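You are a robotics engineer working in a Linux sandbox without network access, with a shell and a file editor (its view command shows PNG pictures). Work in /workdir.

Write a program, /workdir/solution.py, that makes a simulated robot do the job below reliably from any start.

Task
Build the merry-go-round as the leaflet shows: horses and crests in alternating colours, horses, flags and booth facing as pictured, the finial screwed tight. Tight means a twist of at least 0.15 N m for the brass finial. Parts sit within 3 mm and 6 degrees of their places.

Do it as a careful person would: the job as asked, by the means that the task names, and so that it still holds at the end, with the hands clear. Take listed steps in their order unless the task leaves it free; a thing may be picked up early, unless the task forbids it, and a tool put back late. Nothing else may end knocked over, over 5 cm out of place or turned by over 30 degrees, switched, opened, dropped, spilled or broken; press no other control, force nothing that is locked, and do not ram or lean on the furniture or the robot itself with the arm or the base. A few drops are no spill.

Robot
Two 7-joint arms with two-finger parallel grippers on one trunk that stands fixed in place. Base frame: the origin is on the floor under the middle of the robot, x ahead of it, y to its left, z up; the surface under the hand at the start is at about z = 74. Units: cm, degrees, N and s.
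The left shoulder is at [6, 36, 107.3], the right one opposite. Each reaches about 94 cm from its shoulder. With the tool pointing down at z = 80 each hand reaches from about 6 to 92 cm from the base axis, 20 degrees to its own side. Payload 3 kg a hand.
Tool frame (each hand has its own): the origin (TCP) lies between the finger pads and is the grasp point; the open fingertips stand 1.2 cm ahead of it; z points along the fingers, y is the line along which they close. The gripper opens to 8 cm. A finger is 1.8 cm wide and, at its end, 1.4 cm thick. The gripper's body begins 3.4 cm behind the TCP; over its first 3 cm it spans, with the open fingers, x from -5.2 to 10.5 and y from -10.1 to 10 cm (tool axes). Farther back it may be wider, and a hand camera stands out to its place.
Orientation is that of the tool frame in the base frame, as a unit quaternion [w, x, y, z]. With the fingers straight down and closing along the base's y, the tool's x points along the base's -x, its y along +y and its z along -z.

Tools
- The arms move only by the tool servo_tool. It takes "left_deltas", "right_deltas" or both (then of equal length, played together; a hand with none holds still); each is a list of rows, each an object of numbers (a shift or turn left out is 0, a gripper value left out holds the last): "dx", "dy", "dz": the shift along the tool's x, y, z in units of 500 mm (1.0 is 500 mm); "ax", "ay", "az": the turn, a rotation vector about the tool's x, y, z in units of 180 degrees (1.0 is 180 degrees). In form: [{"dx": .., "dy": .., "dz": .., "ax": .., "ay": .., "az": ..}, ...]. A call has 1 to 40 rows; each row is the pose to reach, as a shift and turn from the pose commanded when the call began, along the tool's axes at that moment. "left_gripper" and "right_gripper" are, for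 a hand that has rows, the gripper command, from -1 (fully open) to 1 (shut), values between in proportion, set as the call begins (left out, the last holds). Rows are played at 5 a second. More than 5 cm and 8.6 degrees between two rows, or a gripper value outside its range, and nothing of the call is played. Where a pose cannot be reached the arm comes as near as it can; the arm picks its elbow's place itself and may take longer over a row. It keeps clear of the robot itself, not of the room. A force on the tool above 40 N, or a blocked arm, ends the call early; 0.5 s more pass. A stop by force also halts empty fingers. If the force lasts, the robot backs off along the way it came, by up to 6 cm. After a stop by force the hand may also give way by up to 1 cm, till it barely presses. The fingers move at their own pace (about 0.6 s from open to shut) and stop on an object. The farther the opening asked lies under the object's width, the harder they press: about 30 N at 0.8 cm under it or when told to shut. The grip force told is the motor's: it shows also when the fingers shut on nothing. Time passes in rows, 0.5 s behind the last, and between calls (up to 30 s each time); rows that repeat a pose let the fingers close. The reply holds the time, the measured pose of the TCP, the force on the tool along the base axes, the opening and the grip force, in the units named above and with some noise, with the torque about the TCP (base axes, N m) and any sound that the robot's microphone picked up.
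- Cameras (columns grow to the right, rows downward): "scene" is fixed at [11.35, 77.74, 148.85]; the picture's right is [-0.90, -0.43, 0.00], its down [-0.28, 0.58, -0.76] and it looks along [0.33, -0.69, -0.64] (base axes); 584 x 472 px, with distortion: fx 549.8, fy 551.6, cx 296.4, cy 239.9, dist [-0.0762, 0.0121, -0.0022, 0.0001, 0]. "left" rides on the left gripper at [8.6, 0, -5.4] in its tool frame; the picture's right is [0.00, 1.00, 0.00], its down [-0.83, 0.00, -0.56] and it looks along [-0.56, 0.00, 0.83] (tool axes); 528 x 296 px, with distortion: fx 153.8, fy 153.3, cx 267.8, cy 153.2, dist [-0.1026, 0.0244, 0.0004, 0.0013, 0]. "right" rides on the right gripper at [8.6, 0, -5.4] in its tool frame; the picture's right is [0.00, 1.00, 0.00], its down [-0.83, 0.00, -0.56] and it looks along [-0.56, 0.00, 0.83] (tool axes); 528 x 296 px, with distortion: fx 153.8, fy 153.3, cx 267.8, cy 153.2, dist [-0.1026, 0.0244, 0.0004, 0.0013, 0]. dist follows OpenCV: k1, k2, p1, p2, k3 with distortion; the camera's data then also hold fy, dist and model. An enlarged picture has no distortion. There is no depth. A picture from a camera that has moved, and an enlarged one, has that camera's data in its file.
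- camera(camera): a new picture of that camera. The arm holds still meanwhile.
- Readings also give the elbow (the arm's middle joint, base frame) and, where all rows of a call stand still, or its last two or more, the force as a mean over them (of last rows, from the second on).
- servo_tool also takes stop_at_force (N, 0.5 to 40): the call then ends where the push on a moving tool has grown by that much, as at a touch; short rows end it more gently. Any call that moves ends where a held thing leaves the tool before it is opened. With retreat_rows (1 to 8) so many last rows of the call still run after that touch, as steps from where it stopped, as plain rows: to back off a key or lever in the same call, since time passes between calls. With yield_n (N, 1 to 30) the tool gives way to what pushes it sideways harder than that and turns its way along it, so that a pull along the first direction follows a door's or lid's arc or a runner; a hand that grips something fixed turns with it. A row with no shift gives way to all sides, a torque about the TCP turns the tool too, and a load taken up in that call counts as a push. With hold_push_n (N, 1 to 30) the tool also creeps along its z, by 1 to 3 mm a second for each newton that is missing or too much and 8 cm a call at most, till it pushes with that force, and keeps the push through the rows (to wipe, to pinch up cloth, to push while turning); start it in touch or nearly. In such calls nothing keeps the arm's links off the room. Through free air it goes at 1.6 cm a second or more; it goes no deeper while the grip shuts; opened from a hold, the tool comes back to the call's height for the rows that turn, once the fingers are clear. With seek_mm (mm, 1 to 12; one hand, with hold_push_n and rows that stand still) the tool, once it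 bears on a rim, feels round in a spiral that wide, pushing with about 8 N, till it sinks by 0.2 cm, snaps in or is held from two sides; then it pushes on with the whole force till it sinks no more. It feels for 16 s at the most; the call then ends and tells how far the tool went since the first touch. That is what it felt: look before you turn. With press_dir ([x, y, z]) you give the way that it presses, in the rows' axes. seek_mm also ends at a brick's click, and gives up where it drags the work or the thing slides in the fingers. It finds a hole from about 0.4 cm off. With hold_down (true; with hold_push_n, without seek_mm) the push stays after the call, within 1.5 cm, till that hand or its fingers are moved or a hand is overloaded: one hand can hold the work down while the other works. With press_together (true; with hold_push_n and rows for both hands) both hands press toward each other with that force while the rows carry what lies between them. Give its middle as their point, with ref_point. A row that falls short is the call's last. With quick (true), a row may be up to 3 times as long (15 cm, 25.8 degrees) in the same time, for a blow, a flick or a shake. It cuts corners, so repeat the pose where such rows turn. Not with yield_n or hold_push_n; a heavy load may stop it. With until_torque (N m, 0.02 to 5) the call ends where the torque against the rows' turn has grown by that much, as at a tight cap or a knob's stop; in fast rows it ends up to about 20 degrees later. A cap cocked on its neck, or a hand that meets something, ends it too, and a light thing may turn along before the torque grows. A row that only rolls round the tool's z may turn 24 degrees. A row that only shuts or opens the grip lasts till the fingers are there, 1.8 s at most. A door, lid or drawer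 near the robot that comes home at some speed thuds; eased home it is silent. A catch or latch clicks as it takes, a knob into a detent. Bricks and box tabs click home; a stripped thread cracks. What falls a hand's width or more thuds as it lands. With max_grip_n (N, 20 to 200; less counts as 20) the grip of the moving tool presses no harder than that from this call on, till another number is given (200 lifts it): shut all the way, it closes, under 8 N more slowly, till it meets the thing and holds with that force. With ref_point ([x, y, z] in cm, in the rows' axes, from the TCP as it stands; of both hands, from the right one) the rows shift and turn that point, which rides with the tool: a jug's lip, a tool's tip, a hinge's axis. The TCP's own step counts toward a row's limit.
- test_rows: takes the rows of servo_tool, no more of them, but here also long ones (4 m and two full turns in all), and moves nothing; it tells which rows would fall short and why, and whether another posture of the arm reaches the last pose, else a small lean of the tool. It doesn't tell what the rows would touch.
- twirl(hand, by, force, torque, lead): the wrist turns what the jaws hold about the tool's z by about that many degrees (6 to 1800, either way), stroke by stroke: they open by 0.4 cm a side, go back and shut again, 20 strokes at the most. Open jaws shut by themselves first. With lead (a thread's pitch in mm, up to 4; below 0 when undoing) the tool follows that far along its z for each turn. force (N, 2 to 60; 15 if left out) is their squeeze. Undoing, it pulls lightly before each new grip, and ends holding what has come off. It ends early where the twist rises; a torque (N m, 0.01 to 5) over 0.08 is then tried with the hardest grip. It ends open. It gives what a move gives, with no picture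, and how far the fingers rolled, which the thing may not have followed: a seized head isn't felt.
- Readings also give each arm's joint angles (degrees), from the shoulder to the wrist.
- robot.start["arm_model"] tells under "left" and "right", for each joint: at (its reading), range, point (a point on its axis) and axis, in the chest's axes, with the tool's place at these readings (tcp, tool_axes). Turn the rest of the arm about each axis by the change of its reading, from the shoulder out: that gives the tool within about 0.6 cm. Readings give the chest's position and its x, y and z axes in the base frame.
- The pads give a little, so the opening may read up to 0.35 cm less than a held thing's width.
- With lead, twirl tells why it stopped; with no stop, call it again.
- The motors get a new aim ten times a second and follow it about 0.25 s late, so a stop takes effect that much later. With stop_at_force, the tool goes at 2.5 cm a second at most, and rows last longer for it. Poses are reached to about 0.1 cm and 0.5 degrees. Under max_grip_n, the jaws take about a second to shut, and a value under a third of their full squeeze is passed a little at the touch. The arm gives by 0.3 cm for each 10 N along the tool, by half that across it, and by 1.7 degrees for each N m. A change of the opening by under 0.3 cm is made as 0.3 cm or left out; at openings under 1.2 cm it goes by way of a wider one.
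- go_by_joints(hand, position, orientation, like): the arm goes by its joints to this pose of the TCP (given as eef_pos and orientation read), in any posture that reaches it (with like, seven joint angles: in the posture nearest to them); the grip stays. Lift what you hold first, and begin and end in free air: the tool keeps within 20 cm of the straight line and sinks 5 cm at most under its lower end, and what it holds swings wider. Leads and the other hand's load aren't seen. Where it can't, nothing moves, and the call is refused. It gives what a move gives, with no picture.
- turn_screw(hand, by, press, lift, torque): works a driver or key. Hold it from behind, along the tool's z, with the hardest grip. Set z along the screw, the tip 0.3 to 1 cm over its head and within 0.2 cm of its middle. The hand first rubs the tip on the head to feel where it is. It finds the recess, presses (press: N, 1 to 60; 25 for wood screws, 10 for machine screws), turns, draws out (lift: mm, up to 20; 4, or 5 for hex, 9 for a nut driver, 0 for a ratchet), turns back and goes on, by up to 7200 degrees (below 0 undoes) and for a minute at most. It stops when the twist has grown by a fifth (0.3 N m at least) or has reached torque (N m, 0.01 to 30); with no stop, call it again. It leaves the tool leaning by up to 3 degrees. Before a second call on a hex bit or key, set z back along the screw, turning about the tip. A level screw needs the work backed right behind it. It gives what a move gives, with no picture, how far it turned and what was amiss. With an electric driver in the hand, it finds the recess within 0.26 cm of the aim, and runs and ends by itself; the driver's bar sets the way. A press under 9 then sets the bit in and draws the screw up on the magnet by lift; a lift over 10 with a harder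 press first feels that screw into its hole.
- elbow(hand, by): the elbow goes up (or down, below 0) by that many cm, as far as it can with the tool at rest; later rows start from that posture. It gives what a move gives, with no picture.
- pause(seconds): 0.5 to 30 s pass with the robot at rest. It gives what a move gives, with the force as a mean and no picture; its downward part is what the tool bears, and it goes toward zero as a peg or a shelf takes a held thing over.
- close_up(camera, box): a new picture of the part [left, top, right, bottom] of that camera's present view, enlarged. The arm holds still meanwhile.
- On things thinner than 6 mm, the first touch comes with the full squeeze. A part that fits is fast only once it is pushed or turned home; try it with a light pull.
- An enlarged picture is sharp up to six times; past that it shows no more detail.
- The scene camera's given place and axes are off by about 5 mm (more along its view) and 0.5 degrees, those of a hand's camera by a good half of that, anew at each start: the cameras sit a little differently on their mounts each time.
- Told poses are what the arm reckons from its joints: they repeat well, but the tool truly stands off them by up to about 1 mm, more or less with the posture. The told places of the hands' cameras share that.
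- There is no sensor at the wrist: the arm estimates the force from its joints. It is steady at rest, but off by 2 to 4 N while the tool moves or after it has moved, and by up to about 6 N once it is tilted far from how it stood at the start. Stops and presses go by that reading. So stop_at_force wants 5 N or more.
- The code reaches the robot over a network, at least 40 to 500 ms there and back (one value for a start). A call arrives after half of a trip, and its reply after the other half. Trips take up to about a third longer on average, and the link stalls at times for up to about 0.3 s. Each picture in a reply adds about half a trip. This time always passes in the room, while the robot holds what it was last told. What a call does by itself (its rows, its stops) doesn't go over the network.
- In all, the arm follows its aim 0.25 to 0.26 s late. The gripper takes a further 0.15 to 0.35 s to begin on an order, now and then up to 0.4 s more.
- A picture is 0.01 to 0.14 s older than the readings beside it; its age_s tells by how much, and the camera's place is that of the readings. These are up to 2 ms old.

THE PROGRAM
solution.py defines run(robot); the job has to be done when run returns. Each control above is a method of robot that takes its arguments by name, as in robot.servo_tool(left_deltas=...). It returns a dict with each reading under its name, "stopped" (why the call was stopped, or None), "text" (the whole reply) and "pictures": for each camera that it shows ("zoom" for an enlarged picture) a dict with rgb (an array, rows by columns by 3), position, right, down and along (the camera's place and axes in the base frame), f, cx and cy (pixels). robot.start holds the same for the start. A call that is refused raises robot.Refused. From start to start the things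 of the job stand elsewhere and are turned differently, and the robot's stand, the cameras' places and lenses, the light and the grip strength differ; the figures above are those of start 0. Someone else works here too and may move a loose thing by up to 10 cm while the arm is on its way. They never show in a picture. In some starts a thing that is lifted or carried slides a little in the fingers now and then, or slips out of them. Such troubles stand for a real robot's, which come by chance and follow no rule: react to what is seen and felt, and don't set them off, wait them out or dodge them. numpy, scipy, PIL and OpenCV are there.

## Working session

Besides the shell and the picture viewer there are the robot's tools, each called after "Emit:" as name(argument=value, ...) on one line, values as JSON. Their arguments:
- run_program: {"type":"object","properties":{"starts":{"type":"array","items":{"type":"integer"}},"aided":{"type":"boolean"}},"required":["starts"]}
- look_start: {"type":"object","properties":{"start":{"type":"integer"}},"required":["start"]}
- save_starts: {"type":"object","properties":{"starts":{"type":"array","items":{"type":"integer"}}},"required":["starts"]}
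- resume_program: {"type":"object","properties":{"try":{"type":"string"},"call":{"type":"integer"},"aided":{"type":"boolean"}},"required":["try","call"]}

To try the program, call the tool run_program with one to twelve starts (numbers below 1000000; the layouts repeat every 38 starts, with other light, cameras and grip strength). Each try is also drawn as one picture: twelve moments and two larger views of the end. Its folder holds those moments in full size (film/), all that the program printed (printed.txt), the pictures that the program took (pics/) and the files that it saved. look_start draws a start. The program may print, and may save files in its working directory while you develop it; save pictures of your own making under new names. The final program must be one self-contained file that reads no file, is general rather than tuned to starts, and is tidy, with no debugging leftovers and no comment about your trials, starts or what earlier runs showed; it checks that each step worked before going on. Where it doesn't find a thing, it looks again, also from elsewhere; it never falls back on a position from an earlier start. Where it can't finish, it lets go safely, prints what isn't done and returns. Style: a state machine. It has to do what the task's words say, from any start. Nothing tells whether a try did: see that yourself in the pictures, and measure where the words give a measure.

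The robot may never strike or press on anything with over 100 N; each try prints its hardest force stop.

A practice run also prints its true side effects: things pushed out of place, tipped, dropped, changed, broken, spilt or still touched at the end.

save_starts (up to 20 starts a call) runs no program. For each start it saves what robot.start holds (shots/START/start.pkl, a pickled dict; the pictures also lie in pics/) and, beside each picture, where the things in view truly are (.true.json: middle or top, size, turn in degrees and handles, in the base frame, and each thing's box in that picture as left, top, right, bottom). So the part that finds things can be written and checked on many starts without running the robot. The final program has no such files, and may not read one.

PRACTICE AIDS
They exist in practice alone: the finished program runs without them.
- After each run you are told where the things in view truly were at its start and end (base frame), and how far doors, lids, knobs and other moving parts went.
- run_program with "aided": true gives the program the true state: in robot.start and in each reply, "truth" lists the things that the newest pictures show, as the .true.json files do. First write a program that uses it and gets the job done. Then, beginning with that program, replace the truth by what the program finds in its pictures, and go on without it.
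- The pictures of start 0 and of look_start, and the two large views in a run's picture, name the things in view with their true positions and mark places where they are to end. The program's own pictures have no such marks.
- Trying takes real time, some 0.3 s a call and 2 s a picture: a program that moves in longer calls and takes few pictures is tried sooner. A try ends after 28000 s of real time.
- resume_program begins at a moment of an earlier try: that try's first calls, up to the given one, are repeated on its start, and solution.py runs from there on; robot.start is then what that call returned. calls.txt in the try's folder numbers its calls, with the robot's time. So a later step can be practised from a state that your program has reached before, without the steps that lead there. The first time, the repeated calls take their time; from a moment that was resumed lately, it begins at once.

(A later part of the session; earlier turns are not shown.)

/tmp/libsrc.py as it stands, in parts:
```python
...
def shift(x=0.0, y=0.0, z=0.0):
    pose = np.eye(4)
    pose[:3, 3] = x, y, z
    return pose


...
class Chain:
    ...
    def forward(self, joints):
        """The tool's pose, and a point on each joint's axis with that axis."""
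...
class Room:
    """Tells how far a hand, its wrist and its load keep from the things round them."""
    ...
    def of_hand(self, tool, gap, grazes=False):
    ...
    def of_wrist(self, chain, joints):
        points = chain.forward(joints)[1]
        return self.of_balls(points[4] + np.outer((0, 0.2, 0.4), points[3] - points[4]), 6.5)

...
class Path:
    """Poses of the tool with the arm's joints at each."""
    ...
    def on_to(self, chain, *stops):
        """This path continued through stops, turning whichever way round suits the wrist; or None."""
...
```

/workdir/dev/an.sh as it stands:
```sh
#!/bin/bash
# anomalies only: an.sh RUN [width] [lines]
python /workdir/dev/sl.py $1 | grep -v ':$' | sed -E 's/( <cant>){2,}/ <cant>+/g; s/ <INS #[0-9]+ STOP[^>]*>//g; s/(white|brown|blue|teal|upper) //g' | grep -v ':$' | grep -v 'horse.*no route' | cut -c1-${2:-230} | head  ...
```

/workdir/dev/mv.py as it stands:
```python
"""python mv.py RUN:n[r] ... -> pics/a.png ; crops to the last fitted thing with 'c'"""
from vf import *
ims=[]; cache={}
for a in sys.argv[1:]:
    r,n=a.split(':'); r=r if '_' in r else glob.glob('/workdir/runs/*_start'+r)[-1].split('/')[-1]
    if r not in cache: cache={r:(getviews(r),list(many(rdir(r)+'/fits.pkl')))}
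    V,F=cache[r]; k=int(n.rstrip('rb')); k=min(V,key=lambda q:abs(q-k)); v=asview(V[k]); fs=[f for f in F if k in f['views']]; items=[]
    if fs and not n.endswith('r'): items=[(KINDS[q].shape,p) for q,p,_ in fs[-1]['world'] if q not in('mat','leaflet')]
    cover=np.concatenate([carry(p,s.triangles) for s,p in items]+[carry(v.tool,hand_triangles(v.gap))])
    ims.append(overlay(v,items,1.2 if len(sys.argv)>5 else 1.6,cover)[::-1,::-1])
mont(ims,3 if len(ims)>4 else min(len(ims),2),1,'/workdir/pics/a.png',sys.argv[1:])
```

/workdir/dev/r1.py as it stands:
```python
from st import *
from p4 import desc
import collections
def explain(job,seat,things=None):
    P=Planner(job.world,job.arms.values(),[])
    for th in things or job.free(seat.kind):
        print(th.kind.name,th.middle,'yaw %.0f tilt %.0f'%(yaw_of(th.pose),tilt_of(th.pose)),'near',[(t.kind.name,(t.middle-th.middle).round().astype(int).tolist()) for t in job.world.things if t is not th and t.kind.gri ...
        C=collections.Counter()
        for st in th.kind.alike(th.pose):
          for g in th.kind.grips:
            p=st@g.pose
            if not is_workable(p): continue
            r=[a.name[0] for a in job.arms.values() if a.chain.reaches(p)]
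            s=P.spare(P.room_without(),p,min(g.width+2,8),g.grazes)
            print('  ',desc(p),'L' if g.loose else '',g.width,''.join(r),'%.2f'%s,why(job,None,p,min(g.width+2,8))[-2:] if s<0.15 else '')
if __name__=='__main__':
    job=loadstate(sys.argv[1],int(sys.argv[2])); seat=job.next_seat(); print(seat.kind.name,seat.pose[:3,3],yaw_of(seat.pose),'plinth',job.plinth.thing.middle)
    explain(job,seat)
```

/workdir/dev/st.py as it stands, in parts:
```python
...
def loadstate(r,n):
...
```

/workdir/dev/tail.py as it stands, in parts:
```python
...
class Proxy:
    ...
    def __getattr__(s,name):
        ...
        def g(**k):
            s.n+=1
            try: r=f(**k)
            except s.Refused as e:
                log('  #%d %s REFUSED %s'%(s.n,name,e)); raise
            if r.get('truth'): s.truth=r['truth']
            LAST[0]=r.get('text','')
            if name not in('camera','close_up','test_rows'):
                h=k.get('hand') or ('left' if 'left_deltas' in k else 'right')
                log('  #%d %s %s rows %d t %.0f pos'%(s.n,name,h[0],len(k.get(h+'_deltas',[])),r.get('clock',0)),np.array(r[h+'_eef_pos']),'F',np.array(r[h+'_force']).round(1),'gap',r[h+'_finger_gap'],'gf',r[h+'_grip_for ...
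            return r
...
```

```bash
cd /workdir/dev; python r1.py 030_start31 649 | sed 's/np.float64//g' | sort -k5,5 -g -r | awk '{print}' | cut -c1-130 | awk '{for(i=1;i<=NF;i++) if($i ~ /^-?[0-9]\.[0-9][0-9]$/){print $i, $0; break}}' | sort -g -r | head -12; cat > r2.py <<'E'
from st import *
job=loadstate('030_start31',750); a=job.arms['right']; print(a.joints,a.aim[:3,3]); T,pts,ax=a.chain.forward(a.joints); print(pts)
room=Room(job.world); print(room.of_hand(a.aim,a.gap),room.of_wrist(a.chain,a.joints))
for d in [(0,0,5),(0,0,12),(-5,0,5),(0,-10,0),(0,-10,5),(5,-15,15),(0,-20,10)]:
    p=Path([a.aim],[a.joints]).on_to(a.chain,shift(*d)@a.aim); print(d,p and (p.postures[-1].round(),min(room.of_hand(t,2.2) for t in p.poses),min(room.of_wrist(a.chain,j) for j in p.postures)))
E
python r2.py
```

```text
8.12 booth [54.32  8.12 75.46] -99.26052919609774 plinth [61.01  0.75 76.81]
-0.13    y66 l2 L 2.6 lr -0.13 [('brown horse', (-0.13)), ('clutter', (-0.13))]
-0.13    y-114 l-2 L 2.6 lr -0.13 [('brown horse', (-0.13)), ('clutter', (-0.13))]
-0.36    y-115 l53  3.0 r -0.36 [('brown horse', (-0.36)), ('clutter', (-0.36))]
-0.52    y-115 l53  3.0 r -0.52 [('brown horse', (0.04)), ('clutter', (0.04))]
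-0.53    y66 l2 L 2.6 lr -0.53 [('brown horse', (-0.53)), ('clutter', (-0.53))]
-0.53    y-114 l-2 L 2.6 lr -0.53 [('brown horse', (-0.53)), ('clutter', (-0.53))]
-0.55    y-116 l58  3.0 r -0.55 [('brown horse', (-0.55)), ('clutter', (-0.55))]
-0.79    y-115 l48  3.0 r -0.79 [('brown horse', (0.01)), ('clutter', (0.01))]
-0.95    y-116 l58  3.0 r -0.95 [('brown horse', (-0.95)), ('clutter', (-0.95))]
-0.97    y66 l2 L 3.0 lr -0.97 [('brown horse', (-0.48)), ('clutter', (-0.48))]
-0.97    y66 l2 L 3.0 lr -0.97 [('brown horse', (-0.08)), ('clutter', (-0.08))]
[-98.1 -46.9 153.  102.7 137.2 -26.7 -70.5] [48.99  2.03 83.6 ]
[[  6.02 -36.01 107.29]
 [  6.02 -36.01 107.29]
 [  9.27 -13.17 128.88]
 [ 13.68  -8.72 123.51]
 [ 34.66  12.15  97.69]
 [ 34.66  12.15  97.69]
 [ 42.66   2.83  91.28]]
2.7645828282631766 17.25949287885085
(0, 0, 5) (array([-100.,  -40.,  155.,  103.,  137.,  -31.,  -75.]), np.float64(2.7643193360170972), np.float64(17.25949287885085))
(0, 0, 12) None
(-5, 0, 5) (array([-91., -38., 151., 110., 137., -31., -69.]), np.float64(2.7643193360170972), np.float64(17.25949287885085))
(0, -10, 0) (array([-85., -45., 135., 123., 135., -11., -65.]), np.float64(1.8621132199398975), np.float64(16.799763828903565))
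(0, -10, 5) (array([-87., -35., 137., 124., 132., -17., -69.]), np.float64(2.660106323869009), np.float64(17.25949287885085))
(5, -15, 15) (array([-105.,  -17.,  146.,  121.,  131.,  -27.,  -88.]), np.float64(2.546507644416243), np.float64(17.25949287885085))
(0, -20, 10) (array([-71., -25., 113., 139., 126., -11., -72.]), np.float64(2.6502487605001885), np.float64(17.25949287885085))
```

```bash
cd /workdir; grep -n -i 'finial' runs/030_start36/log.txt | cut -c1-170 | head -14; python dev/sl.py 030_start63 | grep -i finial | cut -c1-900 | head; cat runs/030_start63/printed.txt | head -20 | cut -c1-200
```

```text
57:  gather finial 1/1 5s
58:       finial [58.21 -8.46 75.65] yaw 8 tilt 0 
848:APPROACH call 607 real 937 finial right REST at [58.21 -8.46 75.65] yaws 98 0 leans 25 25 cost 3.81 [ -7.23 -14.56 -11.03 142.45  -3.5   51.91 -15.75]
853:    fit finial      v[613, 616] s0.60 e 0.23 p 0.87 n  562 BAD d [-0.03 -0.09 -0.03  0.07 -0.23 -0.02]  0.3s
859:    fit finial      v[619, 620, 623, 624, 627, 628, 631, 632] s0.60 e 0.60 p 0.75 n  287 d [-0.04 -0.06 -0.05  0.02 -0.09 -0.06]  0.8s
860:  gather finial 0/0 0s
861:  gather finial 0/0 0s
863:APPROACH call 632 real 961 finial right REST at [58.16 -8.52 75.6 ] yaws 98 0 leans 25 25 cost 3.60 None
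866:    fit finial      v[635, 638] s0.60 e 0.24 p 0.87 n  560 BAD d [-0.06  0.04 -0.05  0.9  -1.55  0.34]  0.3s
872:    fit finial      v[641, 642, 645, 646, 649, 650, 653, 654] s0.60 e 0.60 p 0.77 n  305 d [-0.03  0.02 -0.02 -0.02 -0.04 -0.2 ]  0.8s
873:  gather finial 0/0 0s
874:  gather finial 0/0 0s
876:APPROACH call 654 real 983 finial right REST at [58.14 -8.5  75.58] yaws 98 0 leans 25 25 cost 3.77 None
879:    fit finial      v[657, 660] s0.60 e 0.27 p 0.84 n  568 BAD d [-0.01 -0.04 -0.01  0.04  0.04  1.81]  0.3s
 FIND_PLINTH m0.88 m0.88 (finial [ 69.71 -46.67 75.33] yaw -145 tilt 88)
#498 finial r REST y125>0 l48>30: [APP finial v503 e0.21 p0.70 BAD d[ 1.04 0.53 0.02 -0.11 -0.06 -4.04]] SEARCH [SEA finial v519 e0.41 p0.85 BAD d[ 0.3 0.37 -0.02 -0.03 -0.02 -1.5 ]] {finial 1/1} (finial [ 69.74 -47.46 75.26] yaw -80 tilt 88) [SEA finial v525 e0.36 p0.87 BAD] {finial 1/1} (finial [ 70.24 -47.22 75.86] yaw 176 tilt 29) [SEA finial v531 e0.33 p0.73 BAD] <SEA no route> {finial 1/1} (finial [ 69.71 -46.97 75.31] yaw -85 tilt 88) [SEA finial v554 e0.31 p0.58 BAD d[-0.27 -0.94 -0.03 0.16 -0.73 14.37]] {finial 1/1} (finial [ 41.09 -32.84 75.54] yaw 24 tilt 9) [SEA finial v563 e0.35 p0.81 BAD] <SEA no route> {finial 1/1} (finial [ 41.2 -32.44 75.25] yaw 159 tilt 88) [SEA finial v585 e0.36 p0.79 BAD] {finial 1/1} (finial [ 41.01 -32.69 75.53] yaw 21 tilt 18) [SEA finial v592 e0.35 p0.81 BAD d[ 0.01 -0.06 0.05 -0.4 0.88 -11.33]] <cant> {finial 0/1} {finial 0/1} <SEA no route> {fin
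Not done: finial, booth, flag, flag
seated 16 attempts 321111121111111110000 calls 1395 real 2404 cpu 636
```

```bash
cd /workdir/dev; python mv.py 36:613 36:616 36:619 63:500r 63:503 63:525
```

```text
(no output)
```

View /workdir/pics/a.png

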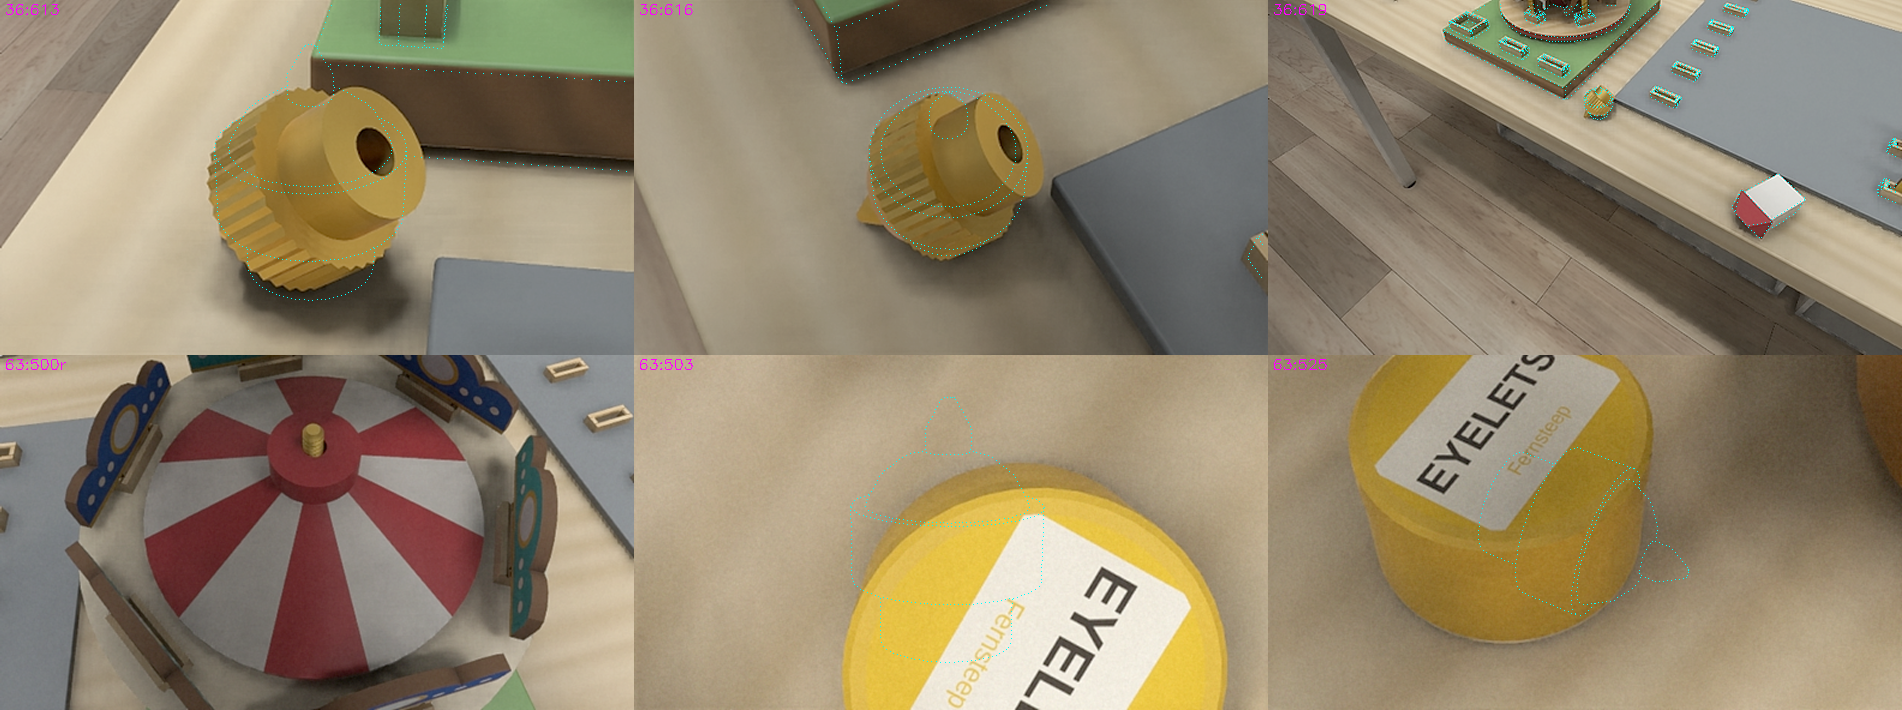

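```bash
cd /workdir; for s in 32 34; do dev/an.sh 030_start$s 420 30; done; grep -m3 -n 'plinth' runs/030_start34/log.txt | cut -c1-200; grep -n 'APPROACH.*plinth' runs/030_start34/log.txt | cut -c1-200; grep 'fit plinth' runs/030_start34/log.txt | tail -2 | cut -c1-200
```

```text
== 030_start32
 FIND_PLINTH m0.87 m0.87 <SUR no route> (finial [ 49.49 -44.01 75.98] yaw -151 tilt 88)
#79 platform l y-1>0: <CAR no route>
#125 horse l y0>60: [LIF horse v134 e0.34 p0.95 BAD] [LIF horse v134 e0.88 p0.97 d[-0.02 0. 0.52 -0.2 0.05 -0.16]]
#165 horse l y-0>-179: [ALI horse v180 e0.46 p0.94] [ALI horse v180 e0.89 p0.97 d[-0.16 0. 0.46 -0.08 -1.1 -0.14]]
#207 horse l y-0>-59: INSPECT
#235 column r y-7>0: <cant>+ <APP no route> <cant>+ <APP no route>
#289 column r y53>0: <cant>+ <APP no route> <cant>+ <APP no route>
#343 column r y-67>0: <cant>+ <APP no route> <cant>+ <APP no route>
#397 column r y113>0: <cant>+ <APP no route> <cant>+ <APP no route>
#451 column r y-127>0: <cant>+ <APP no route> <cant>+ <APP no route>
#505 column r y173>0: <cant>+ <APP no route> <cant>+ <APP no route>
#559 column l REST y-7>60 l45>45: <cant>+ <APP no route>
#585 column l REST y-22>45 l45>45: <cant>+ <APP no route> <APP no route> <APP no route> <APP no route> <APP no route> <cant>+ <APP no route> <APP no route> <cant>+ <APP no route> <APP no route> <cant>+ <APP no route> <APP no route> <cant>+ <APP no route> <CAR #688 STOP stopped in ro> RECOVER SEARCH [SEA column v705 e0.88 p0.77 d[-0.31 0.59 0.65 0.04 -0.4 44.98]] {column 0/0} {column 0/0}
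#870 canopy r y18>1: [ALI canopy v888 e0.82 p0.86 d[-0.01 -0.01 0.05 0.07 0.36 -2.95]] [ALI canopy v890 e0.82 p0.86 d[-0.01 -0.01 0.05 0.11 0.27 -2.95]]
#917 finial r REST y-30>-60 l25>55: [CHE finial v941 e0.95 p0.73 d[ 0.21 -0.27 -0.23 8.16 4.97 0.29]]
#944 finial r y-1>2: [REG plinth v969 e0.72 p0.91 d[ 0.05 -0.02 -0.01 -0.12 -0.11 -3.73]] r0.2/0.16 r0.0/0.11 r0.0/0.08 r4.2/-0.04 <SCR #1056 STOP stopped in ro> r4.8/0.01
#1064 booth r y-5>-1 l25>25: [APP booth v1073 e0.81 p0.67 d[ -0.01 0. -0.01 0.12 0.39 179.62]]
#1096 booth r y-0>-1 l30>30: [ALI plinth v1116 e0.72 p0.51 d[ 0.24 0.08 0.11 0.53 -0.29 1.25]] [CHE plinth v1129 e0.68 p0.80 d[ 0.01 -0.25 0.18 0.53 -0.05 0.15]]
#1154 flag r y-5>-0 l40>40: INSPECT [INS crest v1187 e0.82 p0.95 d[-0.05 0.09 0.01 -4.29 0.09 0.32]] [INS crest v1187 e0.77 p0.94 d[ 0.02 0.07 0.03 -3.95 -0.54 -0.25]] [INS crest v1187 e0.78 p0.79 d[ 0.05 -0.03 0.04 3.93 -0.01 -0.1 ]] FINISH
== 030_start34
 FIND_PLINTH m0.87 m0.85 <SUR no route> <SUR no route> (platform [68.77 39.24 75.6 ] yaw 22 tilt 5) (finial [ 48.81 -28.56 75.93] yaw 31 tilt 88)
#77 platform l y-8>-0 l5>0: [ALI platform v95 e0.38 p0.70 BAD] [ALI platform v95 e0.86 p0.95 d[ 0.02 0.01 0.66 0.09 -0.12 -0.06]]
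#204 horse l y-3>-60: INSPECT
#234 column r y28>-0: [APP column v241 e0.89 p0.90 d[-0.01 -0.02 0.07 0.54 -0.05 2.93]]
#403 canopy l y30>0: [ALI canopy v423 e0.48 p0.86 d[ 0. 0. 0.26 0.08 0.27 -0.06]] [ALI canopy v423 e0.86 p0.84 d[-0. -0. 0.01 -0.05 0.04 -5.49]]
#430 finial r REST y121>30 l23>55: SEARCH <SEA no route> {finial 0/0} {finial 0/0}
#454 finial r REST y121>30 l25>55: [CHE finial v479 e0.92 p0.80 d[ 0.27 0.17 -0.25 -5.3 8.31 2.04]]
#482 finial r y2>1: [REG plinth v507 e0.75 p0.89 d[ 0.06 -0.05 -0. -0.16 -0.12 -3.3 ]] r0.0/0.14 r4.5/-0.04 [REG plinth v585 e0.55 p0.88 d[ 0.03 0.02 -0.01 0.03 -0.01 -8.15]] <SCR #588 STOP stopped in ro> r4.0/-0.01 [CHE plinth v596 e0.73 p0.87 d[ 0.07 0.02 -0.01 0.13 -0.13 -7.42]]
#596 booth r y8>-20 l35>35: [ALI plinth v616 e0.70 p0.59 d[ 0.06 0.06 0.12 -0.18 -0.05 3.76]]
#653 flag r y8>-16 l36>35: INSPECT [INS column v688 e0.73 p0.77 d[-0.03 0.05 -0.04 -0.08 -0.24 -3.86]] [INS column v688 e0.78 p0.93 d[ 0.04 0.1 0.02 -2.83 0.15 3.04]] [INS crest v688 e0.74 p0.91 d[ 0.01 0.07 -0.05 -4.14 0.99 -0.54]] [INS booth v688 e0.85 p0.56 d[ -0.01 0.01 -0.04 0.12 0.9 -179.21]] SEARCH {booth 0/0} {booth 0/0}
#706 booth l REST y-17>-120 l40>40: [APP booth v715 e0.92 p0.73 d[ -0.01 0.01 0.09 0.39 0.01 -179.85]] INSPECT FINISH
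2:  gather plinth 1/1 1s
3:       plinth [50.79 -0.51 77.31] yaw -2 tilt 0 
62:APPROACH call 58 real 221 plinth left REST at [51.31 -0.57 76.87] yaws 28 -60 leans 0 0 cost 0.76 None
62:APPROACH call 58 real 221 plinth left REST at [51.31 -0.57 76.87] yaws 28 -60 leans 0 0 cost 0.76 None
    fit plinth      v[718, 721, 724] s0.20 e 0.79 p 0.70 n 4954 d [-0.04 -0.04 -0.04 -0.12  0.1   0.03]  2.5s
    fit plinth      v[718, 721, 724] s0.05 e 0.82 p 0.92 n  813 d [ 0.01 -0.01  0.01  0.07 -0.09  0.03]  0.2s
```

```bash
cd /workdir/dev; python mv.py 63:563 63:585r 63:592r
```

```text
(no output)
```

View /workdir/pics/a.png

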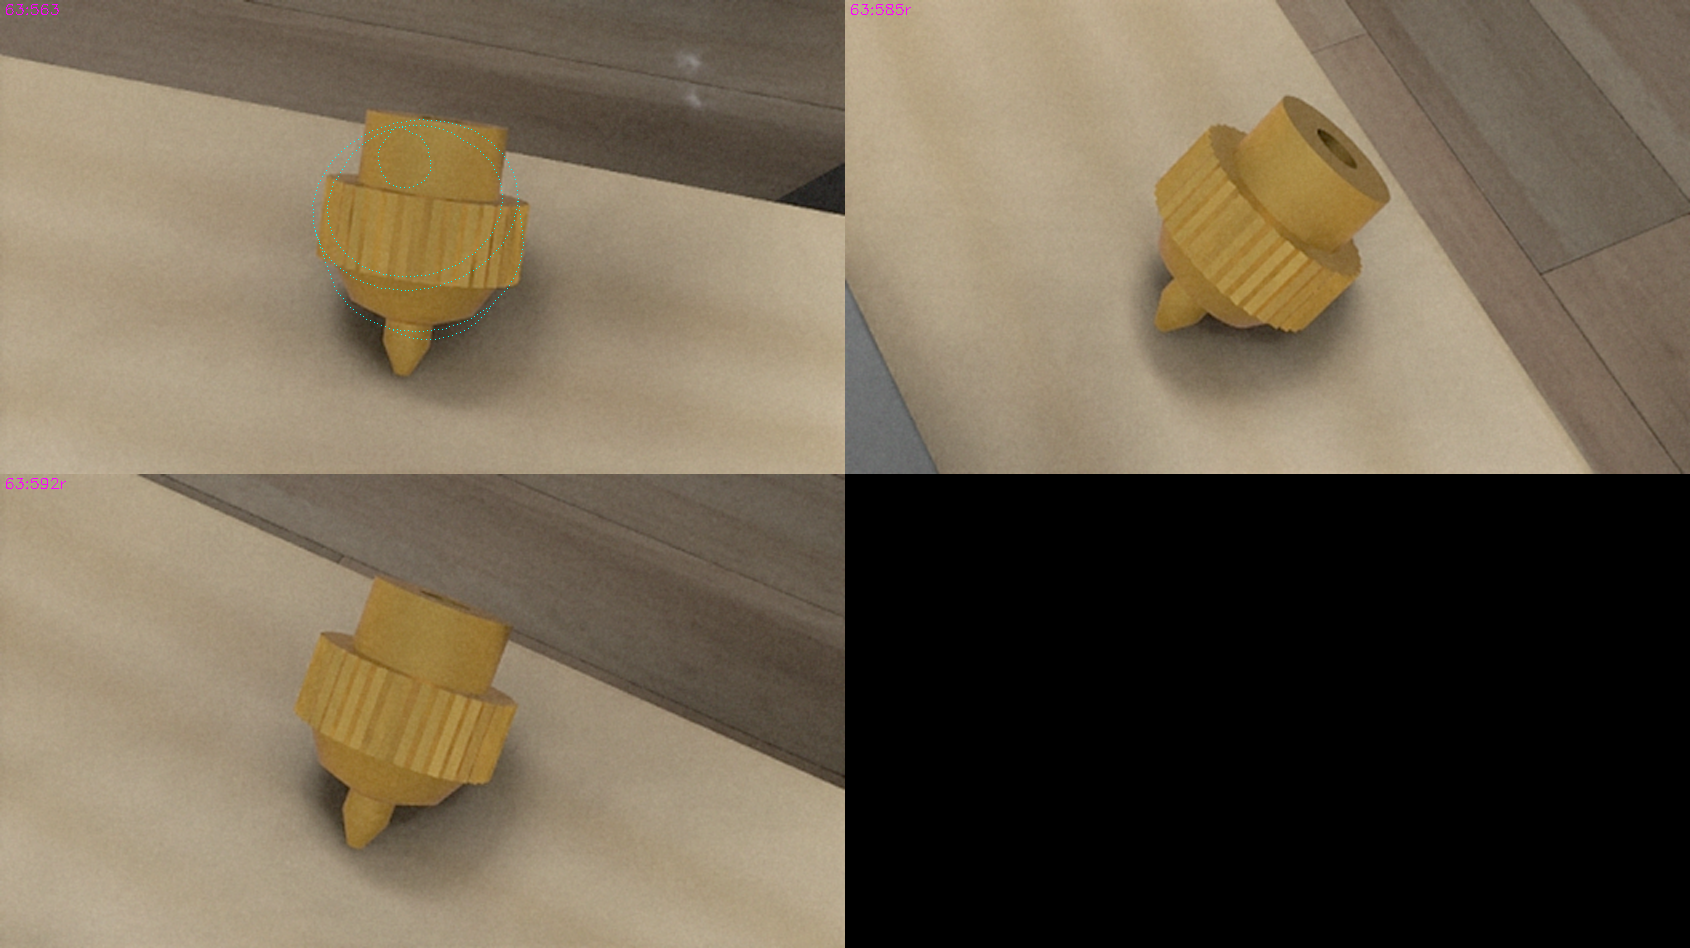

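```bash
cd /workdir; grep 'CANT' runs/030_start32/log.txt | cut -c1-300 | awk 'NR%25==1' | head -8; grep 'APPROACH call 235' -A4 runs/030_start32/log.txt | cut -c1-260;  awk '/APPROACH call 596/,0' runs/030_start34/log.txt | grep -v '^  #' | grep -i 'booth\|call' | cut -c1-190 | head -50
```

```text
  CANT follow 28 left hand would fall short: row 3, 4, 5, 6, 7, 8 (row 3: the arm would meet the other arm; short by 1.7 cm and 0.0 degrees; another posture of the arm reaches the last pose)
  CANT follow 19 right hand would fall short: row 9, 10, 11, 12, 13, 14, 15, 16, 17, 18, 19 (row 9: the arm would meet the other arm; short by 1.9 cm and 1.0 degrees; no clear posture reaches the last pose from here; it does with the tool turned by [18.0, -24.0, 0.0] degrees a
  CANT follow 29 right hand would fall short: row 21, 22, 23, 24, 25, 26, 27, 28, 29 (row 21: the arm would meet the other arm; short by 3.7 cm and 0.0 degrees; no clear posture reaches the last pose from here; it does with the tool turned by [18.0, -24.0, 0.0] degrees about t
  CANT follow 20 right hand would fall short: row 11, 12, 13, 14, 15, 16, 17, 18, 19, 20 (row 11: the arm would meet the other arm; short by 1.4 cm and 6.0 degrees; no clear posture reaches the last pose from here; it does with the tool turned by [9.0, 12.0, 0.0] degrees about
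  CANT follow 32 right hand would fall short: row 22, 23, 24, 25, 26, 27, 28, 29, 30, 31, 32 (row 22: the arm would meet the other arm; short by 0.8 cm and 0.0 degrees; no clear posture reaches the last pose from here; it does with the tool turned by [9.0, 12.0, 0.0] degrees a
  CANT follow 20 right hand would fall short: row 11, 12, 13, 14, 15, 16, 17, 18, 19, 20 (row 11: the arm would meet the other arm; short by 1.1 cm and 6.0 degrees; no clear posture reaches the last pose from here; it does with the tool turned by [28.0, -11.0, 0.0] degrees abo
  CANT follow 33 right hand would fall short: row 24, 25, 26, 27, 28, 29, 30, 31, 32, 33 (row 24: the arm would meet the other arm; short by 3.0 cm and 0.0 degrees; no clear posture reaches the last pose from here; it does with the tool turned by [28.0, -11.0, 0.0] degrees abo
  CANT follow 25 right hand would fall short: row 15, 16, 17, 18, 19, 20, 21, 22, 23, 24, 25 (row 15: the arm would meet the other arm; short by 0.5 cm and 4.0 degrees; no clear posture reaches the last pose from here; it does with the tool turned by [6.0, -14.0, 0.0] degrees 
APPROACH call 235 real 452 column right seat at [ 43.55 -38.11  80.22] yaws -7 0 leans 0 0 cost 2.31 None
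  CANT follow 28 left hand would fall short: row 3, 4, 5, 6, 7, 8 (row 3: the arm would meet the other arm; short by 1.7 cm and 0.0 degrees; another posture of the arm reaches the last pose)
  CANT follow 29 left hand would fall short: row 3, 4, 5, 6, 7, 8, 9 (row 3: the arm would meet the other arm; short by 2.4 cm and 0.0 degrees; another posture of the arm reaches the last pose)
  CANT follow 32 left hand would fall short: row 3, 4, 5, 6, 7, 8, 9, 10 (row 3: the arm would meet the other arm; short by 2.1 cm and 0.0 degrees; another posture of the arm reaches the last pose)
  CANT follow 33 left hand would fall short: row 3, 4, 5, 6, 7, 8, 9 (row 3: the arm would meet the other arm; short by 1.3 cm and 0.0 degrees; another posture of the arm reaches the last pose)
APPROACH call 596 real 1120 booth right seat at [ 41.79 -37.2   77.09] yaws 8 -20 leans 35 35 cost 4.06 [-100.77  -58.32   71.57  137.73   55.63   78.01  -60.03]
    fit booth       v[602, 605] s0.60 e 0.88 p 0.88 n  570 d [0.02 0.03 0.03 0.19 0.14 0.12]  0.4s
GRASP call 607 real 1134
    fit booth       v[609] s0.20 e 0.86 p 0.49 n  319 d [ 0.09  0.   -0.   -0.1   0.17  0.16]  0.1s
    fit booth       v[609, 602, 605] s0.20 e 0.78 p 0.79 n  890 d [-0.08 -0.   -0.    0.07 -0.26 -0.14]  0.1s
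LIFT call 610 real 1137
    fit booth       v[613] s0.08 e 0.94 p 0.52 n  301 d [-0.    0.    0.02  0.15  0.71 -0.26]  0.1s
CARRY call 613 real 1141
ALIGN call 615 real 1151
    fit booth       v[616] s0.08 e 0.96 p 0.50 n  168 d [-0.03 -0.    0.03 -0.01  0.41 -0.12]  0.1s
    fit booth       v[618] s0.08 e 0.89 p 0.45 n  195 d [-0.   -0.01  0.02  0.07  0.55 -0.29]  0.1s
INSERT call 619 real 1160
RELEASE call 622 real 1168
CHECK call 624 real 1170
    fit booth       v[625] s0.15 e 0.93 p 0.90 n  188 d [ 0.02  0.06 -0.03  0.72 -0.03 -0.79]  0.0s
PLAN call 625 real 1172
APPROACH call 625 real 1184 flag right seat at [ 42.95 -43.55  78.24] yaws 7 -16 leans 40 40 cost 4.21 [-100.77  -58.32   71.57  137.73   55.63   78.01  -60.03]
GRASP call 636 real 1197
LIFT call 639 real 1203
CARRY call 642 real 1206
ALIGN call 644 real 1210
INSERT call 648 real 1219
RELEASE call 650 real 1224
CHECK call 652 real 1228
PLAN call 653 real 1230
APPROACH call 653 real 1232 flag right seat at [ 47.96 -42.94  78.17] yaws 8 -16 leans 36 35 cost 3.76 None
GRASP call 661 real 1240
LIFT call 664 real 1243
CARRY call 667 real 1246
ALIGN call 669 real 1252
INSERT call 673 real 1268
RELEASE call 676 real 1277
CHECK call 678 real 1280
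PLAN call 679 real 1283
INSPECT call 679 real 1283
    fit booth       v[682, 685, 688] s0.15 e 0.85 p 0.56 n  136 d [  -0.01    0.01   -0.04    0.12    0.9  -179.21]  0.1s
SEARCH call 688 real 1315
    fit booth       v[693, 694, 697, 698, 701, 702, 705, 706] s0.60 e 0.85 p 0.58 n  268 d [-0.03 -0.01 -0.09 -0.15 -0.07 -0.39]  1.3s
  gather booth 0/0 0s
  gather booth 0/0 0s
PLAN call 706 real 1333
APPROACH call 706 real 1362 booth left REST at [45.54  7.93 78.05] yaws -17 -120 leans 40 40 cost 7.38 [-82.08 -29.7   60.98 140.94  30.51  58.43 -41.81]
    fit booth       v[712, 715] s0.60 e 0.92 p 0.73 n  473 d [  -0.01    0.01    0.09    0.39    0.01 -179.85]  0.4s
PLAN call 715 real 1373
INSPECT call 715 real 1373
    fit booth       v[718, 721, 724] s0.15 e 0.91 p 0.51 n  151 d [-0.04  0.04 -0.03  0.23  0.25 -0.29]  0.1s
PLAN call 724 real 1387
FINISH call 724 real 1387
```

```bash
cd /workdir/dev; python mv.py 34:682r 34:685r 34:688r 34:616r 34:625r 32:1073r
```

```text
(no output)
```

```bash
cd /workdir; awk '/INSPECT call/,/APPROACH call 235/' runs/030_start32/log.txt | grep '  #' | cut -c1-170 | head -5; grep ' r rows\| go_by' runs/030_start32/log.txt | awk '{n=substr($1,2)+0; if(n<235) l=$0} END{print l}' | cut -c1-200; awk '/SCREW call 5[6-9]/,/RELEASE/' runs/030_start34/log.txt | cut -c1-250 | grep -v 'fit finial' | tail -32 | sed -E 's/J \[[^]]*\]//; s/servo_tool //'
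```

```text
  #228 servo_tool l rows 8 t 375 pos [48.79  0.95 91.26] F [0.  1.  0.6] gap 2.25 gf 0.1 J [-36  33  67 137 -48  16  -2]  
  #231 servo_tool l rows 12 t 378 pos [ 40.73 -10.54  91.31] F [-0.8  2.   0.1] gap 2.25 gf 0.0 J [ 20  19  36 126 -58  37 100]  
  #234 servo_tool l rows 12 t 382 pos [ 48.68 -22.04  91.34] F [ 0.1 -0.1  0.3] gap 2.25 gf 0.1 J [ 82  60 -43  60  16  83 119]  
  #1180 servo_tool r rows 19 t 1419 pos [ 48.96 -22.26  94.83] F [-0.2  0.1  1. ] gap 2.25 gf 0.1 J [ -46  -16   61  150   62   40 -104]  
  #1183 servo_tool r rows 13 t 1422 pos [ 40.8  -10.66  94.97] F [ 0.9 -0.8 -1.8] gap 2.25 gf 0.0 J [-31 -52  84 156  68  33  -3]  
  #167 servo_tool r rows 24 t 276 pos [ 47.98 -50.01 102.07] F [ 0.1 -2.   0.3] gap 2.22 gf 0.0 J [-62 -20  43 142  16  54 -31]  
  #566 r rows 21 t 980 pos [53.08 -0.56 90.61] F [-0.4 -1.2 -0.3] gap 2.51 gf 39.4   
  #567 r rows 12 t 983 pos [53.06 -0.57 90.6 ] F [0.6 1.3 0.2] gap 2.51 gf 38.4   
  #569 r rows 2 t 984 pos [53.06 -0.57 90.59] F [-0.7  0.5 -1.2] gap 2.51 gf 38.6   
  ribs 0.0 height 0.14
REGRIP call 570 real 1050
  #571 r rows 3 t 986 pos [53.06 -0.57 90.59] F [-0.4  0.8 -1.2] gap 3.5 gf 0.0   
  #572 r rows 9 t 988 pos [53.11 -0.58 90.56] F [-0.4  1.9  0.2] gap 3.5 gf 0.0   
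  #573 r rows 9 t 991 pos [53.11 -0.56 90.58] F [ 0.3  1.5 -2.2] gap 3.5 gf 0.1   
    fit plinth      v[574] s0.20 e 0.55 p 0.87 n  919 d [ 0.05  0.14  0.1   0.24 -0.18 -0.02]  0.8s
    fit canopy      v[574] s0.05 e 0.76 p 0.70 n  342 d [ 0.   -0.    0.    0.06  0.05 -0.03]  0.0s
  #575 r rows 2 t 992 pos [53.03 -0.62 90.56] F [ 0.4  1.  -1.3] gap 3.5 gf 0.1   
  #576 r rows 3 t 994 pos [53.03 -0.62 90.56] F [ 0.5  0.9 -1.1] gap 2.54 gf 38.9   
SCREW call 576 real 1059
  #577 r rows 21 t 1002 pos [53.05 -0.65 90.55] F [ 0.4 -0.2  2.7] gap 2.51 gf 39.4   
  #578 r rows 12 t 1005 pos [53.04 -0.55 90.5 ] F [-0.3  1.5  2.7] gap 2.54 gf 38.9   
  #580 r rows 2 t 1006 pos [53.03 -0.56 90.5 ] F [ 0.   2.  -0.2] gap 2.54 gf 39.3   
  ribs 4.5 height -0.04
REGRIP call 581 real 1081
  #582 r rows 3 t 1008 pos [53.03 -0.56 90.5 ] F [ 0.   2.2 -0.3] gap 3.53 gf 0.1   
  #583 r rows 9 t 1010 pos [53.05 -0.57 90.45] F [0.7 1.5 0.4] gap 3.53 gf 0.0   
  #584 r rows 9 t 1013 pos [53.02 -0.56 90.43] F [-1.1  0.7  0.6] gap 3.53 gf 0.1   
    fit plinth      v[585] s0.20 e 0.55 p 0.88 n  937 d [ 0.03  0.02 -0.01  0.03 -0.01 -8.15]  0.8s
    fit canopy      v[585] s0.05 e 0.77 p 0.71 n  330 d [ 0.01 -0.01  0.    0.01 -0.17  0.13]  0.1s
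  #586 r rows 2 t 1015 pos [52.95 -0.62 90.51] F [-0.1  1.7 -0.2] gap 3.53 gf 0.1   
  #587 r rows 3 t 1017 pos [52.95 -0.62 90.51] F [0.  1.9 0.2] gap 2.51 gf 38.8   
SCREW call 587 real 1090
  #588 r rows 21 t 1021 pos [52.94 -0.63 90.52] F [ 1.   1.4 -0.2] gap 2.51 gf 39.0  STOP stopped in row 12 (right hand): the torque grew by the amount asked; the commanded pose is now the measured one right 
  #589 r rows 3 t 1022 pos [52.96 -0.64 90.52] F [ 0.5  0.6 -0.7] gap 2.48 gf 38.9   
  #591 r rows 2 t 1023 pos [52.96 -0.64 90.52] F [-0.1  0.4 -1.6] gap 2.51 gf 39.0   
  ribs 4.0 height -0.01
  #593 r rows 2 t 1024 pos [52.97 -0.64 90.52] F [-0.1  0.7 -0.1] gap 2.51 gf 39.0   
RELEASE call 593 real 1102
```

View /workdir/pics/a.png

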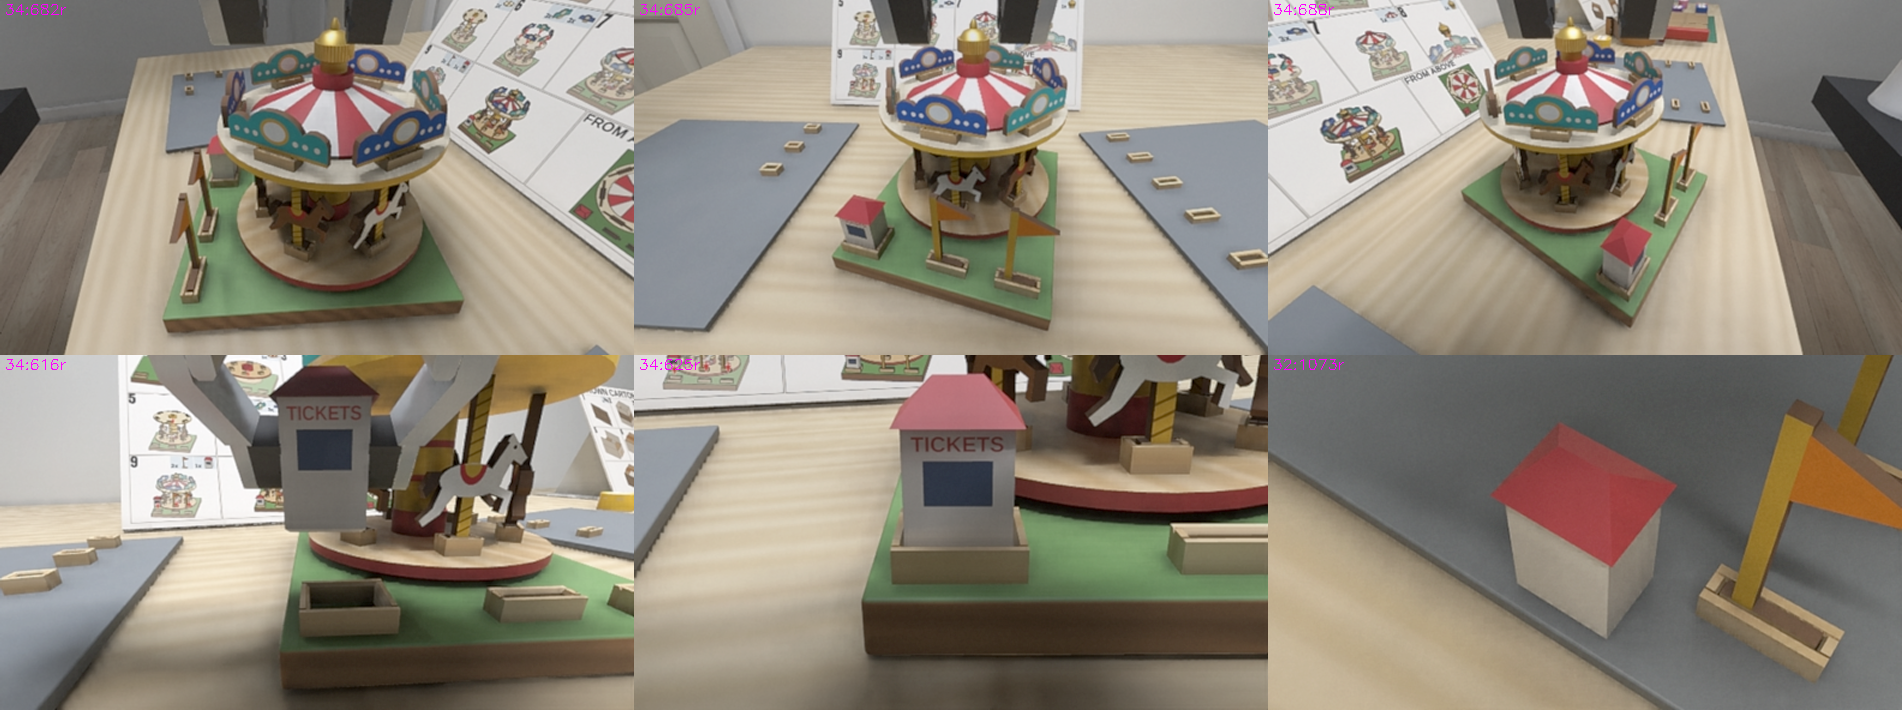

